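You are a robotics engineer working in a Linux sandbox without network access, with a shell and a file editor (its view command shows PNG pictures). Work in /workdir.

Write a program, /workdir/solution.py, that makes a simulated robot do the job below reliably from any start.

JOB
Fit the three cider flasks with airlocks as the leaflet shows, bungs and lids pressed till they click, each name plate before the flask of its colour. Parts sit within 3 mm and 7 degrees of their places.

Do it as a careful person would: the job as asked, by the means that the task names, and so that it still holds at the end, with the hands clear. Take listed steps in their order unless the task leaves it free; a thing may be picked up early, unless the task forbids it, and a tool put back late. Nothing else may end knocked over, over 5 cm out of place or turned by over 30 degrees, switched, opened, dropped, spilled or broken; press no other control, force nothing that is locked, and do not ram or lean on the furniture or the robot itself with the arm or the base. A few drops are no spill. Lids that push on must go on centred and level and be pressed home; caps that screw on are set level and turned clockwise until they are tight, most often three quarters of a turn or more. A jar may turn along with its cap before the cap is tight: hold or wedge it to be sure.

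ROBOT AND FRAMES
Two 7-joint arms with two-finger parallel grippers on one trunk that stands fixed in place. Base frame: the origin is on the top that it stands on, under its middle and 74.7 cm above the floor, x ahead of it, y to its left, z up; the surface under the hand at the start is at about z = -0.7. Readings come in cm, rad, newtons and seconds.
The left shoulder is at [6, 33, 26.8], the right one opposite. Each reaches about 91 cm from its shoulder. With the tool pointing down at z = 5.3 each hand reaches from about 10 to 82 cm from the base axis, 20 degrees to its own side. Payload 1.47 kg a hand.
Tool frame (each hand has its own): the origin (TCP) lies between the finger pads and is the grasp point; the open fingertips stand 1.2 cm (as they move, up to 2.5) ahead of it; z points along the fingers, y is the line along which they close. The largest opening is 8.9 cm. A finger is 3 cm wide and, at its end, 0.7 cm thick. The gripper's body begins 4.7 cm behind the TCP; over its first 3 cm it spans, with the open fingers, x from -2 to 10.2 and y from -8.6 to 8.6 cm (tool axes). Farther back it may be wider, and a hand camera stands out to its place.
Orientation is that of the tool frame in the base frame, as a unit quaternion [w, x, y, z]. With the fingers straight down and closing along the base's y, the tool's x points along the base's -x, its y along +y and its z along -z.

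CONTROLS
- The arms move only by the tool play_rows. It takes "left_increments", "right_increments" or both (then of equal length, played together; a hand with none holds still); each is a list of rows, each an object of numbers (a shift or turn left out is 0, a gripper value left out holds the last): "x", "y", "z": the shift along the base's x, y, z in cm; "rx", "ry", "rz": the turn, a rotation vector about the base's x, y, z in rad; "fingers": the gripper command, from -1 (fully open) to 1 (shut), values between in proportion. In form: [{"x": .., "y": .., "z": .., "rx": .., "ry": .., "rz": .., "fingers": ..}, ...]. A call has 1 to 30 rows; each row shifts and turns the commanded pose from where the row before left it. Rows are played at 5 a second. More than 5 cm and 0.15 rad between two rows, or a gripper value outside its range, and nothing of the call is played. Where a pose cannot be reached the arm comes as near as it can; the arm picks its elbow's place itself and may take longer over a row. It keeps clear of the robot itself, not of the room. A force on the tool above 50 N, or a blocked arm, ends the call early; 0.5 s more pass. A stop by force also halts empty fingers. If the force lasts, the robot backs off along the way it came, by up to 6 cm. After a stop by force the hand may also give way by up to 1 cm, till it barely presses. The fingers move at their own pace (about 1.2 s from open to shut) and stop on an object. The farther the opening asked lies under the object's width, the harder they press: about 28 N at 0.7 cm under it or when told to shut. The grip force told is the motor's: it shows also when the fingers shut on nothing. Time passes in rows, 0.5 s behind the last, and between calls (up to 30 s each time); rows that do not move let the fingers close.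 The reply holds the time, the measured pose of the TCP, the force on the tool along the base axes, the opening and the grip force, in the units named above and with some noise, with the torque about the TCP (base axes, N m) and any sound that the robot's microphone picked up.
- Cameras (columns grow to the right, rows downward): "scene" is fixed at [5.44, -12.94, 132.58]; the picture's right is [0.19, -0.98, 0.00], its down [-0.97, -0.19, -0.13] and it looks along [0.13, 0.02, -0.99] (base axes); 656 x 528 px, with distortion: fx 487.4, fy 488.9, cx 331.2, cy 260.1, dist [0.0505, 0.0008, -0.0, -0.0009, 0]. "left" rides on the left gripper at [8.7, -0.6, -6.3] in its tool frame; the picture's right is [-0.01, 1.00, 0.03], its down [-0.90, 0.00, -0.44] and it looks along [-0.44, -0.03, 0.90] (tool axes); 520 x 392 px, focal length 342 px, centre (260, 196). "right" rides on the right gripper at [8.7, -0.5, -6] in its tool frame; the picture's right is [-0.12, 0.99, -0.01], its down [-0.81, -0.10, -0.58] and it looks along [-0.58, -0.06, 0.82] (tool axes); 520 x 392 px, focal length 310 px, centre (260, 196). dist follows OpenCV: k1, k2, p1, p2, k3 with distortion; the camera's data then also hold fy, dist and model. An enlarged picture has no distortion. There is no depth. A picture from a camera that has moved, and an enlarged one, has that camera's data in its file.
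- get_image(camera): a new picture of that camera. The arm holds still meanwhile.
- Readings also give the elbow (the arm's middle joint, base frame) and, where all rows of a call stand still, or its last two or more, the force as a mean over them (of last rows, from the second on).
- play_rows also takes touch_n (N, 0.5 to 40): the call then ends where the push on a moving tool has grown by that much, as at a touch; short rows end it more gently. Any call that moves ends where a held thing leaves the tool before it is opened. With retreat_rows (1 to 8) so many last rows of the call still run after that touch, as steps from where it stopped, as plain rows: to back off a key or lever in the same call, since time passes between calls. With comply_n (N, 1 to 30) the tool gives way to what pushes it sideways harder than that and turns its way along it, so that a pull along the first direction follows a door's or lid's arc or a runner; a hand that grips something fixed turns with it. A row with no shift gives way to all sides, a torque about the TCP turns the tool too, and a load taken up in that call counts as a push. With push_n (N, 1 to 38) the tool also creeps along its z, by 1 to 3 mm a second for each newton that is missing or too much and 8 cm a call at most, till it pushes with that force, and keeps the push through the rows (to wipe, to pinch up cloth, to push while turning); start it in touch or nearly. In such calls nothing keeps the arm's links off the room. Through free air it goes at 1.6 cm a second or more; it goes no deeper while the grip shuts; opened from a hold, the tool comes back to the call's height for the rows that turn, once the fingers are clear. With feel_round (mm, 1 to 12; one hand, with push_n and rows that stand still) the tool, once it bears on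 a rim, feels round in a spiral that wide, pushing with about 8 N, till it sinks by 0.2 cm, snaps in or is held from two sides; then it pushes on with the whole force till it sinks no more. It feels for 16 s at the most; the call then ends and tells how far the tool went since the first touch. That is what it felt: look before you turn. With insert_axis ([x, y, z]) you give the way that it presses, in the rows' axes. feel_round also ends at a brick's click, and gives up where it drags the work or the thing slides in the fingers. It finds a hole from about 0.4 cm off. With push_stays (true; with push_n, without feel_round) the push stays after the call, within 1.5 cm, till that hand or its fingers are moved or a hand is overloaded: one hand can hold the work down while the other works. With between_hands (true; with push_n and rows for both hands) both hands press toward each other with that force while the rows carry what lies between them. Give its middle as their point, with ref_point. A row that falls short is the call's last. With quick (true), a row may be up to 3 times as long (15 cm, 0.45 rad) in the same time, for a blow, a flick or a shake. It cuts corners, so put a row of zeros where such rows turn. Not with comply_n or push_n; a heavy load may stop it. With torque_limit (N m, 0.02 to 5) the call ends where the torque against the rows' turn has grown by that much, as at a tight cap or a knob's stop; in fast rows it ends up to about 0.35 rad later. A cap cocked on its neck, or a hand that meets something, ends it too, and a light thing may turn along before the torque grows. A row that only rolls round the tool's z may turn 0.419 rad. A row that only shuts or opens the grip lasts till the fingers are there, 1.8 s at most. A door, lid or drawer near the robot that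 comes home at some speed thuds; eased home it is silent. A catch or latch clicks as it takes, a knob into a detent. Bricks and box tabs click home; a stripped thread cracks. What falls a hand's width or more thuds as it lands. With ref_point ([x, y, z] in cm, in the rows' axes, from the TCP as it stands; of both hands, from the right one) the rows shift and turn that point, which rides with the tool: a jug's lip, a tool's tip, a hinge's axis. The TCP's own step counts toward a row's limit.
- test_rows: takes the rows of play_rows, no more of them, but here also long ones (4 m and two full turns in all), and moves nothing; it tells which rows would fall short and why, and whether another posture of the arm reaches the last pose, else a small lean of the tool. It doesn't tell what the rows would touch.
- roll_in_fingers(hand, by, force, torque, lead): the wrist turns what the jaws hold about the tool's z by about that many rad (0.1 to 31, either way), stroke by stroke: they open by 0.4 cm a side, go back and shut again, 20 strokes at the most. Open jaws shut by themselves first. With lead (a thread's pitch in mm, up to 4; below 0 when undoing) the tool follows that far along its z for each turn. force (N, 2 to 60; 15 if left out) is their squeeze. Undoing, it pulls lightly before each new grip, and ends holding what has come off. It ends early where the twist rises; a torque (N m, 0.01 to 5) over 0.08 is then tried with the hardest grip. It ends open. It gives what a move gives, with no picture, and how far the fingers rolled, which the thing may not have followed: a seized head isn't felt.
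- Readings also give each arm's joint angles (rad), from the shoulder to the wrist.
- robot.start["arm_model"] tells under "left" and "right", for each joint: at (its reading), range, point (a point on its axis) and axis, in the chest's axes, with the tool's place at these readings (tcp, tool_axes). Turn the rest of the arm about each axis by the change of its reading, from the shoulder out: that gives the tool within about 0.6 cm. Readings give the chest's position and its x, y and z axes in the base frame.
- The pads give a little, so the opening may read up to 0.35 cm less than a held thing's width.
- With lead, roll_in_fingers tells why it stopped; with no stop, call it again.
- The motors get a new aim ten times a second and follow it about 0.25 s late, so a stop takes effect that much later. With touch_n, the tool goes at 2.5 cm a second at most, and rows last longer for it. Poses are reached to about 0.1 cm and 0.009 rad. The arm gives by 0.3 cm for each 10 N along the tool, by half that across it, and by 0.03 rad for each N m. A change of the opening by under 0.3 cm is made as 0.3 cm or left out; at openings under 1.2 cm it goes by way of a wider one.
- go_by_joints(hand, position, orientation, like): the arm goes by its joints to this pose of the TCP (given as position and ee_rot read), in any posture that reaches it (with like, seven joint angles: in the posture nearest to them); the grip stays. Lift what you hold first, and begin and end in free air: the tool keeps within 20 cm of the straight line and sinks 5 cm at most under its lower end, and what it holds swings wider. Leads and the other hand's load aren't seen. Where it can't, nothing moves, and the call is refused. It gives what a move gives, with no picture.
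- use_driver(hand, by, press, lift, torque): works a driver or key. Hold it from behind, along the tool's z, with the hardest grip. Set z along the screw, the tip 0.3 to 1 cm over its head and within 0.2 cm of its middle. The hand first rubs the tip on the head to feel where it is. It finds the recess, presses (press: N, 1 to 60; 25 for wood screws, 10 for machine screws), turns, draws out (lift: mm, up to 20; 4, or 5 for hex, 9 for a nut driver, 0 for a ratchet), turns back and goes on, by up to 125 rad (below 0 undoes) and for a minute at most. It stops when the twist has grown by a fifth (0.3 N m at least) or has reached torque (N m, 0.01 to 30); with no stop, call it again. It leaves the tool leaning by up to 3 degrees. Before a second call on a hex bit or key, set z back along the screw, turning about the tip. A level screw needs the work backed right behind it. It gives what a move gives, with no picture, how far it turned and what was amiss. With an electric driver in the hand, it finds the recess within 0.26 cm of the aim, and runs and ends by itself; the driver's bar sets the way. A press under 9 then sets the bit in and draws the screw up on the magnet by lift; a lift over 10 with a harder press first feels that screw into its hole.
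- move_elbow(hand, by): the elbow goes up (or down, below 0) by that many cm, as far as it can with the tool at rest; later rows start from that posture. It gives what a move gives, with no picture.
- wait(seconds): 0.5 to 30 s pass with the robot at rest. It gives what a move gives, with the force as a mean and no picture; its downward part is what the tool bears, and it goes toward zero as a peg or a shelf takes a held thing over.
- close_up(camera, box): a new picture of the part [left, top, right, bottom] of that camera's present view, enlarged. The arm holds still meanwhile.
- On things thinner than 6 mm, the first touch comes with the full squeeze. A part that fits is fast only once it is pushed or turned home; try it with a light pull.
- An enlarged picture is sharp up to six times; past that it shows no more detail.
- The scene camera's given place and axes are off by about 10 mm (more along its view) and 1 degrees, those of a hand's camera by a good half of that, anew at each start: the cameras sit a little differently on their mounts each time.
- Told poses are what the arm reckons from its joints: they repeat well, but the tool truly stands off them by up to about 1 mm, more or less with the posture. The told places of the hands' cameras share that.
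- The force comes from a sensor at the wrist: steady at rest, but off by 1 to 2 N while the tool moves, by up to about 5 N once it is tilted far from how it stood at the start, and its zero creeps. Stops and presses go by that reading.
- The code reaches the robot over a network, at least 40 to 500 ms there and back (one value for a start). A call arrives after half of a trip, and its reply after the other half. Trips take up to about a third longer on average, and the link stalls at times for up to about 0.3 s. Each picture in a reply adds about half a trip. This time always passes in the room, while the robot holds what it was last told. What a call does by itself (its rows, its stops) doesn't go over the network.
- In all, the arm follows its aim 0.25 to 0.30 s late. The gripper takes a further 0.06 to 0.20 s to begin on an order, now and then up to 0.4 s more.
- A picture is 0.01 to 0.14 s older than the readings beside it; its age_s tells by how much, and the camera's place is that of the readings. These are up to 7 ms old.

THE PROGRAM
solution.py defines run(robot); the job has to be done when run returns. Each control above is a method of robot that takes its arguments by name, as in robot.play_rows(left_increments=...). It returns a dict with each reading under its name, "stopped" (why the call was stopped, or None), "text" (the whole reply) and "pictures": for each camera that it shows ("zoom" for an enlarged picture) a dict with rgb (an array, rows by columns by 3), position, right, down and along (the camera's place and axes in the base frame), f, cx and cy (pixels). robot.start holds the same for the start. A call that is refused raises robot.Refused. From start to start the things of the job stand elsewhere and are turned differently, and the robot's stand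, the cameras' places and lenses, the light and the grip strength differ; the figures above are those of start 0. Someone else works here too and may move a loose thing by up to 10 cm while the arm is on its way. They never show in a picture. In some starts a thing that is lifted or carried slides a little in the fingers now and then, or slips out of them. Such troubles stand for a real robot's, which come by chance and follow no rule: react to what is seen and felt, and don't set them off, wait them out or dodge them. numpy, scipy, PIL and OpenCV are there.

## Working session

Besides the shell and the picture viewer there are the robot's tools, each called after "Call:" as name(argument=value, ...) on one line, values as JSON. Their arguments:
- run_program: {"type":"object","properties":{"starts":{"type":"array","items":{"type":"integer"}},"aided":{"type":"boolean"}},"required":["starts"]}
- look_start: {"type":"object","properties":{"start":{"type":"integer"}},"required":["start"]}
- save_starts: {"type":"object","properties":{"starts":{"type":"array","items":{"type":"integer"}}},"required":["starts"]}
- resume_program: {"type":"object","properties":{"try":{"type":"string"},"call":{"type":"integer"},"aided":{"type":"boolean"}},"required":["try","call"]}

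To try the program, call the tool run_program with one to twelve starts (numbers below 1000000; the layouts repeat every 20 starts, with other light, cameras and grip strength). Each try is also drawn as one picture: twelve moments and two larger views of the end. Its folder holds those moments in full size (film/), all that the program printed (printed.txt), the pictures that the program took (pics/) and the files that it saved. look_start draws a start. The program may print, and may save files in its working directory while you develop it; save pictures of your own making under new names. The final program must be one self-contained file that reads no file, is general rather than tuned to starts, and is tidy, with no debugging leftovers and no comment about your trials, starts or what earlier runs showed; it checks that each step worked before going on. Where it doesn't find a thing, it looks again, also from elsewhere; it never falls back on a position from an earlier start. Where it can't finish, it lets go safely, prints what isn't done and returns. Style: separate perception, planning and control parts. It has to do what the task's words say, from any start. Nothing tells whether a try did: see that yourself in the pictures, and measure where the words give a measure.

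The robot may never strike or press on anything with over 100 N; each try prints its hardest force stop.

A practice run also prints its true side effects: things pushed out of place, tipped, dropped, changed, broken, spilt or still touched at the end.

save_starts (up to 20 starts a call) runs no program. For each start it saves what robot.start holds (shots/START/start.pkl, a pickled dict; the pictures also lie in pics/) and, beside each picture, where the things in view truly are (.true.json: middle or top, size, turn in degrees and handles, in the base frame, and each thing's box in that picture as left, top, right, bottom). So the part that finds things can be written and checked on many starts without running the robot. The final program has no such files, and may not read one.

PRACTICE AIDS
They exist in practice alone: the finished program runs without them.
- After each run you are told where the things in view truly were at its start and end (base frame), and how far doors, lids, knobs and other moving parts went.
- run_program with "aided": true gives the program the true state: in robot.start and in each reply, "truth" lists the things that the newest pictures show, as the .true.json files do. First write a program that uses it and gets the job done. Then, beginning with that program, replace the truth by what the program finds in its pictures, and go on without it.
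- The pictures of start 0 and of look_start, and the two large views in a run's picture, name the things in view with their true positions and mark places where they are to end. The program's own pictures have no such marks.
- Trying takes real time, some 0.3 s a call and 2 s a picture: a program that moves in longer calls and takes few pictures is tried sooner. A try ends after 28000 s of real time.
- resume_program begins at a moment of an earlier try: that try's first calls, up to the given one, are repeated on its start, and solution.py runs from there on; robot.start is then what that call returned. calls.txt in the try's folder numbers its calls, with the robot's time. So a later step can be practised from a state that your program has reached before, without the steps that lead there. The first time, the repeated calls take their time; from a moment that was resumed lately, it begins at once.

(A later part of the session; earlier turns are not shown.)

```bash
cd /workdir; wc -l src/*
```

```text
    98 src/00_head.py
   297 src/10_models.py
   204 src/15_robot.py
   266 src/20_perception.py
   194 src/25_finding.py
   250 src/27_parts.py
   116 src/28_near.py
   500 src/30_planning.py
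   596 src/40_control.py
  2521 total
```

```bash
cd /workdir; cat src/00_head.py src/10_models.py src/15_robot.py
```

```text
"""Fits three cider flasks with their name plates and airlocks.

The file has five parts: geometry, models of the things and of the robot, perception,
planning and control. Lengths are in cm, angles in rad, forces in N, and poses are
4 x 4 matrices in the base frame unless said otherwise.
"""
import itertools
from contextlib import suppress
from dataclasses import dataclass, field, replace
from functools import cache, cached_property

import cv2
import numpy as np
from scipy.spatial.transform import Rotation

# ======================================================================================
# Geometry
# ======================================================================================

X, Y, Z = np.eye(3)
inverse = np.linalg.inv


def length(vectors):
    return np.sqrt(np.einsum("...i,...i", vectors, vectors))


def unit(vectors):
    return vectors / np.maximum(length(vectors), 1e-9)[..., None]


def wrapped(angles):
    return (angles + np.pi) % (2 * np.pi) - np.pi


def full_circle(count):
    return np.arange(count) * 2 * np.pi / count


def level_direction(angles):
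    return np.stack([np.cos(angles), np.sin(angles), np.zeros_like(angles)], axis=-1)


def shifted(offset):
    """The translation by an offset, or by each of many."""
    offset = np.asarray(offset, float)
    pose = np.tile(np.eye(4), offset.shape[:-1] + (1, 1))
    pose[..., :3, 3] = offset
    return pose


def turned(axis, angle=1.0):
    """The rotation about an axis by an angle, or by each of many."""
    vector = np.asarray(axis, float) * np.asarray(angle, float)[..., None]
    pose = np.tile(np.eye(4), vector.shape[:-1] + (1, 1))
    if vector.size:
        matrices = Rotation.from_rotvec(vector.reshape(-1, 3)).as_matrix()
        pose[..., :3, :3] = matrices.reshape(vector.shape + (3,))
    return pose


def from_axes(axes, position):
    """The pose whose x, y and z axes are given."""
    return shifted(position) @ turned(Rotation.from_matrix(np.transpose(axes)).as_rotvec())


def carried(pose, points):
    """Points given in the frame of a pose, or of each of many, seen from outside it."""
    points = np.asarray(points, float)
    offset = pose[..., :3, 3] if points.ndim == 1 else pose[..., None, :3, 3]
    return points @ np.swapaxes(pose[..., :3, :3], -1, -2) + offset


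def difference(start, goal):
    """The shift and the rotation vector that lead from one pose to another."""
    turn = Rotation.from_matrix(goal[:3, :3] @ start[:3, :3].T).as_rotvec()
    return goal[:3, 3] - start[:3, 3], turn


def nudged(pose, shift, turn):
    """A pose shifted, and turned about its own origin."""
    origin = pose[:3, 3]
    return shifted(origin + shift) @ turned(turn) @ shifted(-origin) @ pose


def at_level(pose, level):
    """A pose raised or lowered to a height."""
    return shifted((level - pose[2, 3]) * Z) @ pose


def straight_line(start, goal, stride, swing=0.1):
    """Evenly spaced poses from just after start up to goal."""
    shift, turn = difference(start, goal)
    count = int(np.ceil(max(length(shift) / stride, length(turn) / swing, 1e-6)))
    shares = np.arange(1, count + 1)[:, None] / count
    return list(nudged(start, shares * shift, shares * turn))


# ======================================================================================
# Models: the things of the job, at their nominal size
# ======================================================================================


def line(start, end, spacing=1.0):
    """Samples of a straight edge, each a point and a tangent."""
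    start, end = np.asarray(start, float), np.asarray(end, float)
    count = int(np.clip(round(length(end - start) / spacing), 1, 24))
    points = start + (np.arange(count)[:, None] + 0.5) / count * (end - start)
    return np.hstack([points, np.tile(unit(end - start), (count, 1))])


def circle(diameter, z, x=0.0, y=0.0, spacing=0.4):
    angles = full_circle(int(np.clip(round(np.pi * diameter / spacing), 8, 36)))
    points = level_direction(angles) * diameter / 2 + (x, y, z)
    return np.hstack([points, level_direction(angles + np.pi / 2)])


def rectangle(xs, ys, z, spacing=1.0):
    corners = [(xs[i], ys[j], z) for i, j in ((0, 0), (1, 0), (1, 1), (0, 1), (0, 0))]
    return np.vstack([line(a, b, spacing) for a, b in zip(corners, corners[1:])])


def carried_edges(pose, edges):
    return np.hstack([carried(pose, edges[:, :3]), edges[:, 3:] @ pose[:3, :3].T])


def covered_aside(body, eye, edges, gaps):
    """For each gap and edge, whether the eye sees the body at that distance on both sides of the edge."""
    rays = edges[:, :3] - eye
    aside = np.multiply.outer(np.outer(gaps, (-1, 1)), unit(np.cross(edges[:, 3:], rays)))
    probes = eye + 5 * (rays + aside).reshape(-1, 3)
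    return body.hides(eye, probes, 0.0).reshape(len(gaps), 2, -1).all(axis=1)


@dataclass(eq=False)
class Solid:
    """A box, or a drum along its own z; its outline is sampled if it has a spacing."""

    frame: np.ndarray
    half: np.ndarray
    is_round: bool
    spacing: float

    @cached_property
    def inward(self):
        return inverse(self.frame)

    @cached_property
    def corners(self):
        if self.is_round:
            ring = level_direction(full_circle(16))
            signs = np.vstack([ring - Z, ring + Z])
        else:
            signs = np.array(list(itertools.product((-1, 1), repeat=3)))
        return carried(self.frame, signs * self.half)

    @cached_property
    def creases(self):
        x, y, z = self.half
        if self.is_round:
            return [circle(2 * x, level, spacing=self.spacing) for level in (-z, z)]
        faces = [rectangle((-x, x), (-y, y), level, self.spacing) for level in (-z, z)]
        return faces + [line((a, b, -z), (a, b, z), self.spacing) for a in (-x, x) for b in (-y, y)]

    def outline(self, eye):
        """The creases, and for a drum the two flanks, that bound the solid as an eye sees it."""
        edges = list(self.creases)
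        if self.is_round:
            x, y, _ = carried(self.inward, eye)
            radius, _, z = self.half
            aside = np.arccos(radius / max(np.hypot(x, y), radius))
            for foot in radius * level_direction(np.arctan2(y, x) + np.array([-aside, aside])):
                edges.append(line(foot - z * Z, foot + z * Z, self.spacing))
        edges = carried_edges(self.frame, np.vstack(edges))
        return edges[~covered_aside(self, eye, edges, [0.005])[0]]

    def distance(self, points):
        local = carried(self.inward, points)
        beyond = np.abs(local) - self.half
        if self.is_round:
            beyond = beyond[:, 1:]
            beyond[:, 0] = length(local[:, :2]) - self.half[0]
        return length(np.maximum(beyond, 0)) + np.minimum(beyond.max(axis=1), 0)

    def hides(self, eye, points, grown):
        """Whether the solid, grown by a margin, lies between an eye and each point."""
        eye = carried(self.inward, eye)
        rays = carried(self.inward, points) - eye + 1e-9
        half = self.half + grown
        first, second = (-half - eye) / rays, (half - eye) / rays
        enter, leave = np.minimum(first, second), np.maximum(first, second)
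        if self.is_round:
            square = length(rays[:, :2]) ** 2
            nearest = -(rays[:, :2] @ eye[:2]) / square
            chord = nearest ** 2 - (eye[:2] @ eye[:2] - half[0] ** 2) / square
            chord = np.sign(chord) * np.sqrt(np.abs(chord))
            enter[:, 0], leave[:, 0] = nearest - chord, nearest + chord
        return np.maximum(enter.max(axis=1), 0) < np.minimum(leave.min(axis=1), 1)


def box(xs, ys, zs, spacing=0.0, frame=np.eye(4)):
    limits = np.array([xs, ys, zs], float)
    return Solid(frame @ shifted(limits.mean(axis=1)), np.ptp(limits, axis=1) / 2, False, spacing)


def drum(diameter, zs, x=0.0, y=0.0, spacing=0.0):
    half = np.array([diameter, diameter, zs[1] - zs[0]]) / 2
    return Solid(shifted((x, y, np.mean(zs))), half, True, spacing)


def around(middle, size):
    return middle - size / 2, middle + size / 2


@dataclass(eq=False)
class Shape:
    """A union of solids with marks, which are further edges on its surface."""

    name: str
    solids: list
    marks: list = field(default_factory=list)

    @cached_property
    def corners(self):
        return np.vstack([solid.corners for solid in self.solids])

    @cached_property
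    def middle(self):
        return (self.corners.min(axis=0) + self.corners.max(axis=0)) / 2

    @cached_property
    def radius(self):
        return length(self.corners - self.middle).max()

    def carried(self, frame):
        """The shape moved, or stretched, by a matrix."""
        return Shape(self.name, [replace(solid, frame=frame @ solid.frame) for solid in self.solids],
                     [carried_edges(frame, mark) for mark in self.marks])

    def hides(self, eye, points, grown):
        return np.any([solid.hides(eye, points, grown) for solid in self.solids], axis=0)

    def edges(self, eye, gap):
        """The outlines and marks that an eye sees, but for those that run less than a gap inside the silhouette."""
        edges = np.vstack([solid.outline(eye) for solid in self.solids if solid.spacing] + self.marks)
        edges = edges[~self.hides(eye, edges[:, :3], -0.01)]
        inside, well_inside = covered_aside(self, eye, edges, [0.005, gap])
        return edges[~inside | well_inside]


@dataclass(eq=False)
class Thing:
    """A shape at a pose and a size."""

    shape: Shape
    pose: np.ndarray
    scale: float = 1.0

    @property
    def middle(self):
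        return self.to_world(self.shape.middle)

    @property
    def radius(self):
        return self.shape.radius * self.scale

    @property
    def corners(self):
        return self.to_world(self.shape.corners)

    def to_world(self, points):
        return carried(self.pose, np.multiply(points, self.scale))

    def to_local(self, points):
        return (points - self.pose[:3, 3]) @ self.pose[:3, :3] / self.scale

    def distance(self, points):
        local = self.to_local(points)
        return self.scale * np.min([solid.distance(local) for solid in self.shape.solids], axis=0)

    def hides(self, eye, points, grown=0.0):
        return self.shape.hides(self.to_local(eye), self.to_local(points), grown)

    def edges(self, eye, gap=0.3):
        edges = self.shape.edges(self.to_local(eye), gap)
        return self.to_world(edges[:, :3]), edges[:, 3:] @ self.pose[:3, :3].T


# The rack's origin is on the table under its middle; y points to its back.
FLASK_XS = (-12.5, 0.0, 12.5)
FLASK_Y = 2.85
FLASK_WIDTH = 10.2
SLOT_Y = -6.98
BOARD_TOP = 1.6
YOKE_TOP = 15.1
NECK_TOP = 17.7
LABEL_HEIGHT = 5.0

RACK = Shape(
    "rack",
    [box(around(0, 40.0), around(0, 17.5), (0, BOARD_TOP), 1.2),
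     box(around(0, 40.0), around(FLASK_Y, 6.0), (14.25, YOKE_TOP), 1.0)]
    + [drum(1.3, (BOARD_TOP, 15.6), x, FLASK_Y) for x in (-19.0, 19.0)]
    + [drum(width, zs, x, FLASK_Y) for x in FLASK_XS for width, zs in (
        (FLASK_WIDTH, (BOARD_TOP, 10.0)), (9.2, (10.0, 11.5)), (7.2, (11.5, 13.0)), (4.3, (13.0, NECK_TOP)))]
    + [box(around(x, 2.3), around(y, 2.3), (0, 0.3)) for x in (-21.15, 21.15) for y in (-2.75, 4.15)],
    [rectangle(around(x, 4.9), around(SLOT_Y, 0.9), BOARD_TOP, 0.4) for x in FLASK_XS]
    + [circle(4.3, NECK_TOP, x, FLASK_Y, 1.0) for x in FLASK_XS])

BLOCK_SLOTS = (-7.8, 0.0, 7.8)
BLOCK_FLOOR = 0.6
BLOCK = Shape("slotted block", [box(around(0, 21.88), around(0, 5.2), (0, 1.62), 1.0)])
REST = Shape("airlock rest", [box(around(0, 18.87), around(0, 5.63), (0, 2.8), 1.0)],
             [circle(1.2, 2.8, x) for x in (-6.6, 0.0, 6.6)])
LEAFLET = Shape("leaflet", [box(around(0, 43.0), (0, 0.2), (0, 31.1), 2.0, turned(X, -0.507)),
                            box(around(0, 40.0), (8.0, 19.7), (0, 13.0)),
                            box(around(0, 40.0), (14.0, 17.0), (0, 24.0))])

# The rack is screwed to a bench that stands against a wall; both have their origin under the rack's middle.
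BENCH = Shape("bench", [box(around(0, 140.0), (-38.2, 49.8), (-0.1, 0), 3.0)])
WALL = Shape("wall", [box(around(0, 600), (48.8, 150), (-100, 200))])


@dataclass
class Grip:
    """A place where the fingers can hold a part."""

    width: float
    low: float  # how near to the part's foot the fingers reach
    cost: float = 0.0
    spin: float = 0.0  # from the part's y to the line along which they close
    aside: float = 0.0  # how far they stop short of its middle


@dataclass(eq=False, kw_only=True)
class Kind(Shape):
    """A kind of part. Its origin is in the middle of its foot."""

    tint: tuple  # redness, yellowness and brightness against the table, as logarithms of ratios
    tint_spread: tuple
    seat: tuple  # y and z of its place in the rack
    depth: float  # how far it goes into, or over, what takes it
    grips: list
    squeeze: float  # how far the fingers are told to close beyond its width
    press: float  # the force with which it is pressed home
    tilts: tuple  # at which it can lie once it has fallen over, in degrees; it is laid down at the first
    is_round: bool = True
    clicks: bool = False
    let_go: float = 0.0  # how far above its place the fingers leave it

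    @cached_property
    def height(self):
        """The height of its broad part."""
        return self.corners[length(self.corners[:, :2]) > 1, 2].max()


PLATES = [Kind(f"{colour} name plate",
               [box(around(0, 4.81), around(0, 0.83), (0.27, 4.6), 0.3),
                box(around(0, 4.47), around(0, 0.5), (0, 0.27), 0.3)],
               tint=tint, tint_spread=(0.17, 0.2, 0.6), seat=(SLOT_Y, 0.5), depth=1.1,
               grips=[Grip(0.8, 2.4), Grip(0.8, 2.4, 0.15, aside=1.4), Grip(4.81, 2.9, 0.2, spin=np.pi / 2)],
               squeeze=1.2, press=8, tilts=(90,), is_round=False)
          for colour, tint in (("red", (0.9, 0.17, -0.3)), ("yellow", (0.18, 0.95, 0.0)),
                               ("green", (-0.38, 0.48, -0.3)))]
NAME_HEIGHT = 2.85  # a plate bears its name on both faces
BUNG = Kind("bung",
            [drum(4.1, (1.46, 2.9), spacing=0.35), drum(3.82, (2.9, 3.03), spacing=0.35),
             drum(2.93, (0.55, 1.46), spacing=0.35), drum(2.7, (0, 0.55), spacing=0.35)],
            [circle(1.42, 3.03), circle(1.42, 0.0), circle(3.82, 3.03, spacing=0.7)],
            tint=(0.73, 0.5, -0.2), tint_spread=(0.17, 0.2, 0.6),
            seat=(FLASK_Y, 16.26), depth=1.45, grips=[Grip(4.05, 1.85)],
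            squeeze=1.5, press=40, tilts=(90, 65, 180), clicks=True)
CUP = Kind("cup",
           [drum(4.2, (2.86, 7.42), spacing=0.35), drum(0.92, (0, 2.86), spacing=0.35), drum(1.0, (7.42, 7.84))],
           [circle(3.69, 7.42), circle(0.67, 7.84)],
           tint=(0.01, 0.06, -0.3), tint_spread=(0.07, 0.09, 1.1),
           seat=(FLASK_Y, 16.66), depth=2.6, grips=[Grip(4.15, 4.3), Grip(4.15, 5.8, 0.6)],
           squeeze=0.8, press=12, tilts=(90, 164))
BELL = Kind("bell", [drum(2.485, (0, 3.39), spacing=0.25), drum(2.18, (3.39, 3.6))],
            [circle(1.9, 0.0), circle(2.18, 3.6, spacing=0.2)],
            tint=(-0.38, -0.43, -0.3), tint_spread=(0.17, 0.2, 0.6),
            seat=(FLASK_Y, 21.16), depth=3.3, grips=[Grip(2.47, 2.5), Grip(2.47, 3.15, 0.25)],
            squeeze=0.7, press=0, tilts=(90, 180), let_go=0.7)
# A lid is let go before it bears on the cup: a held one jolts the cup, and the bell in it then slides aside.
LID = Kind("lid",
           [drum(4.84, (0, 1.24), spacing=0.4), drum(3.97, (1.24, 2.34), spacing=0.4), drum(3.67, (2.34, 2.49))],
           [circle(4.4, 0.0), circle(3.67, 2.49)],
           tint=(0.07, 0.08, -1.1), tint_spread=(0.09, 0.11, 0.4),
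           seat=(FLASK_Y, 23.28), depth=0.8, grips=[Grip(4.3, 1.4), Grip(4.9, 0.3, 0.5)],
           squeeze=1.5, press=40, tilts=(107, 180), clicks=True, let_go=0.7)
AIRLOCK = [BUNG, CUP, BELL, LID]
KINDS = PLATES + AIRLOCK
FURNITURE = [LEAFLET, BLOCK, REST]


# ======================================================================================
# Models: the robot
# ======================================================================================

FULL_OPENING = 8.88
PAD_WIDTH = 3.1
PAD_GIVE = 0.19  # how much less than the width of a held part the opening reads
EDGE_ON_WIDTH = 1.5  # of a held part that is thinner than this, the camera sees only an edge


def beads(start, end, radius, count):
    """A row of spheres, each a centre and a radius."""
    return np.column_stack([np.linspace(start, end, count), np.full(count, radius)])


# The links of the right arm, pointing straight up, from its shoulder; each with the joint before it.
# The left arm is its mirror image.
LINKS = (
    (0, beads((0, 0, -8), (0, 0, -4), 5.2, 2)),
    (0, beads((0, 0, 0), (0, 0, 0), 6.2, 1)),
    (0, beads((0, 3.5, -3.5), (0, 3.5, -3.5), 5.0, 1)),
    (1, beads((0, 6.5, 0), (0, 7.5, 9), 5.0, 3)),
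    (1, beads((0, 4.5, 12), (0, 0, 18), 5.0, 3)),
    (2, beads((0.5, 0, 23), (5.25, 1, 29.3), 4.9, 3)),
    (3, beads((5.25, -3, 29.3), (5.25, -7, 29.3), 4.9, 2)),
    (3, beads((1, -7, 32), (-2.5, -2, 41), 4.9, 3)),
    (4, beads((-2.5, 0, 45), (-2.5, 0, 49), 4.5, 2)),
    (4, beads((-2.5, -4, 54), (-2.5, -6, 63.5), 4.0, 3)),
    (5, beads((-2.5, -2, 63.5), (-2.5, 1, 63.5), 4.4, 2)),
    (5, beads((-10.1, 0, 62), (-10.1, 0, 71), 4.4, 4)),
)
MAST = np.vstack([beads((-2, 0, 14), (-14, 0, 72), 3.0, 16), beads((-14, 0, 80), (-14, 0, 80), 8.5, 1)])
MAST_FOOT = Shape("foot of the mast", [drum(11.2, (-1, 4.0)), drum(9.0, (4.0, 9.0)),
                                       box((-16.0, 7.5), around(0, 5.6), (8.2, 11.4))])
ARM_FOOT = Shape("foot of an arm", [box((-9.6, 8.3), around(0, 13.4), (-1, 0)), drum(12.6, (0, 1.6)),
                                    drum(9.8, (1.6, 17.0)), box((-11.0, 0), around(0, 5.0), (0, 8.0))])
# The robot lets no hand come nearer to the foot of an arm than this.
ARM_GUARD = Shape("guard", [drum(13.5, (-1, 10.5), x=1.9), drum(14.8, (-1, 19.0))])


def finger_swing(opening):
    """The angle of the parallel links that carry a finger."""
    return np.arcsin((opening / 2 - 0.9) / 5.5)


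def fingertip(opening):
    """How far the fingertips stand ahead of the TCP."""
    return 5.5 * np.cos(finger_swing(opening)) - 3.0


def finger_shape(opening):
    """The two fingers in the tool frame."""
    half, tip = opening / 2, fingertip(opening)
    solids = []
    for side in (-1, 1):
        solids.append(box(around(0, PAD_WIDTH), (side * half, side * (half + 0.7)), (tip - 4.6, tip)))
        solids.append(box(around(0, 1.8), (side * (half + 0.1), side * (half + 1.35)), (tip - 5.4, tip - 0.9)))
    return Shape("fingers", solids)


def hand_spheres(opening, mount):
    """Spheres that cover the gripper and its camera, in the tool frame."""
    half, tip, swing = opening / 2, fingertip(opening), finger_swing(opening) + 0.5
    knuckle = np.array([0, 3.5 + 4.7 * np.sin(swing), 4.7 * np.cos(swing) - 9.1])
    side = np.vstack(
        [beads((x, half + 0.35, tip - 0.35), (x, half + 0.35, tip - 4.2), 0.37, 5) for x in (-1.2, 1.2)]
        + [beads((0, half + 0.35, tip - 0.35), (0, half + 0.35, tip - 0.35), 0.37, 1),
           beads((0, half + 0.7, tip - 1.5), (0, half + 0.7, tip - 3.5), 0.7, 3),
           beads((0, half + 1.1, tip - 4.6), (0, half + 2.6, tip - 6.1), 0.9, 2),
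           beads(knuckle, (0, 3.5, -9.1), 0.8, 4),
           beads((0, 2.6, -7.2), (0, 2.6, -9.5), 2.6, 2)])
    lens = carried(mount, (0, 0, -2.3))
    return np.vstack([side, side * (1, -1, 1, 1),
                      beads((0, 0, -7.0), (0, 0, -7.0), 2.5, 1),
                      beads((0, 0, -11.5), (0, 0, -17), 4.2, 3),
                      beads((-3.7, 0, -9.5), (-3.7, 0, -10.3), 2.1, 2),
                      beads(lens, lens, 2.5, 1),
                      beads((4.5, 0, -11.7), (7.5, 0, -9.8), 0.9, 3)])


def carried_spheres(pose, spheres):
    centres = carried(pose, spheres[:, :3])
    return np.concatenate([centres, np.broadcast_to(spheres[:, 3:], centres.shape[:-1] + (1,))], axis=-1)


def camera_pose(picture):
    return from_axes([picture["right"], picture["down"], picture["along"]], picture["position"])


class Arm:
    """The kinematics of an arm, its camera's mount and its latest readings."""

    def __init__(self, side, start):
        self.side = side
        self.read(start)
        model, chest = start["arm_model"][side], np.array(start["chest position"])
        self.lowest, self.highest = np.transpose(model["range"])
        undone, axes, pivots = np.eye(4), [], []
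        for point, axis, angle in zip(model["point"], model["axis"], model["at"]):
            pivots.append(carried(undone, chest + point))
            axes.append(unit(undone[:3, :3] @ axis))
            undone = shifted(pivots[-1]) @ turned(axes[-1], -angle) @ shifted(-pivots[-1]) @ undone
        self.axes, self.pivots, self.shoulder = np.array(axes), np.array(pivots), pivots[0]
        self.senses = np.sign(self.axes.sum(axis=1))
        self.upright_tool = undone @ from_axes(model["tool_axes"], chest + model["tcp"])
        self.twists = np.zeros((7, 4, 4))
        self.twists[:, :3, :3] = np.cross(np.eye(3), self.axes[:, None])
        self.twists[:, :3, 3] = np.cross(self.pivots, self.axes)
        self.mount = inverse(self.tool) @ camera_pose(start["pictures"][side])
        self.mount_error = np.eye(4)
        self.parking = self.posture
        self.shunned = []  # postures in which a step has lately failed
        self.trail = []  # the postures from which it has set out on long moves
        self.way_back = []  # the tool poses by which it has come down from cruise level
        self.load = None  # the part in its fingers, in the tool frame

    def read(self, reply):
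        w, x, y, z = reply[f"{self.side}_ee_rot"]
        turn = Rotation.from_quat([x, y, z, w]).as_rotvec()
        self.tool = shifted(reply[f"{self.side}_position"]) @ turned(turn)
        self.posture = np.array(reply[f"{self.side}_joint angles"])
        self.opening = float(np.clip(reply[f"{self.side}_gripper_width"], 0, FULL_OPENING))
        self.is_gripping = reply[f"{self.side}_gripper_force"] > 4 and self.opening > 0.3

    @property
    def heading(self):
        """How far inward the hand stands from straight ahead of the shoulder, in degrees."""
        x, y, _ = self.tool[:3, 3] - self.shoulder
        return np.degrees(np.arctan2(y, x)) * self.senses[0]

    def frames(self, postures):
        """How each link is displaced from where it is when the arm points straight up."""
        angles = np.asarray(postures)[..., None, None]
        frames = np.eye(4) + np.sin(angles) * self.twists + (1 - np.cos(angles)) * (self.twists @ self.twists)
        for joint in range(1, 7):
            frames[..., joint, :, :] = frames[..., joint - 1, :, :] @ frames[..., joint, :, :]
        return frames

    def tool_at(self, postures):
        return self.frames(postures)[..., 6, :, :] @ self.upright_tool

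    def link_spheres(self, postures):
        frames = self.frames(postures) @ shifted(self.shoulder)
        mirror = (1, self.senses[0], 1, 1)
        return np.concatenate([carried_spheres(frames[..., joint, :, :], row * mirror) for joint, row in LINKS], -2)

    def spheres(self, posture):
        hand = carried_spheres(self.tool_at(posture), hand_spheres(self.opening, self.mount))
        return np.vstack([self.link_spheres(posture), hand])

    def slack(self, postures):
        """How far the joint nearest to the end of its range is from it."""
        return np.minimum(postures - self.lowest, self.highest - postures).min(axis=-1)

    def follow(self, posture, poses):
        """The postures of least joint motion along tool poses, or None if one is out of reach."""
        postures = []
        for pose in poses:
            for _ in range(8):
                frames = self.frames(posture)
                tool = frames[6] @ self.upright_tool
                shift, turn = difference(tool, pose)
                error = np.concatenate([shift / 30, turn])
                if length(error) < 2e-3:
                    break
                axes = np.einsum("jab,jb->ja", frames[:, :3, :3], self.axes)
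                pivots = np.einsum("jab,jb->ja", frames[:, :3, :3], self.pivots) + frames[:, :3, 3]
                rates = np.hstack([np.cross(axes, tool[:3, 3] - pivots) / 30, axes])
                step = rates @ np.linalg.solve(rates.T @ rates + 1e-3 * np.eye(6), error)
                posture = posture + step / max(1.0, np.abs(step).max() / 0.15)
            else:
                return None
            postures.append(posture)
        return np.array(postures)

    def solve(self, poses, swivels=24):
        """Postures that reach tool poses, each with the index of its pose.

        The last joint is sampled; the other six then follow in closed form.
        """
        upper, fore = self.pivots[3] - self.shoulder, self.pivots[4] - self.pivots[3]
        hands = np.asarray(poses) @ inverse(self.upright_tool)
        x, y, _ = (carried(inverse(hands), self.shoulder) - self.pivots[6]).T
        index, swivel, wrist_side, shoulder_side = (
            grid.ravel() for grid in np.meshgrid(np.arange(len(hands)), full_circle(swivels), (-1, 1), (-1, 1)))
        q7 = swivel - np.arctan2(y, x)[index]
        wrists = hands[index] @ shifted(self.pivots[6]) @ turned(Z, -q7) @ shifted(-self.pivots[6])
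        span = carried(wrists, self.pivots[4]) - self.shoulder
        bend = (length(span) ** 2 - upper @ upper - fore @ fore) / (2 * length(upper) * length(fore))
        q4 = np.arctan2(upper[0], upper[2]) - np.arctan2(fore[0], fore[2]) + np.arccos(np.clip(bend, -1, 1))
        in_forearm = carried(turned(Y, -q4), upper) + fore
        x, y, z = np.einsum("nba,nb->an", wrists[:, :3, :3], span)
        lean = in_forearm[:, 2] / np.hypot(x, z)
        q6 = wrist_side * np.arccos(np.clip(lean, -1, 1)) - np.arctan2(x, z)
        q5 = np.arctan2(0, in_forearm[:, 0]) - np.arctan2(y, x * np.cos(q6) + z * np.sin(q6))
        rest = wrists @ turned(Y, -q6) @ turned(Z, -q5) @ turned(Y, -q4)
        q1 = np.arctan2(shoulder_side * rest[:, 1, 2], shoulder_side * rest[:, 0, 2])
        q2 = shoulder_side * np.arccos(np.clip(rest[:, 2, 2], -1, 1))
        q3 = np.arctan2(shoulder_side * rest[:, 2, 1], -shoulder_side * rest[:, 2, 0])
        postures = wrapped(np.column_stack([q1, q2, q3, q4, q5, q6, q7]) * self.senses)
        valid = (np.abs(bend) < 1) & (np.abs(lean) < 1) & (self.slack(postures) > 0)
        return postures[valid], index[valid]
```

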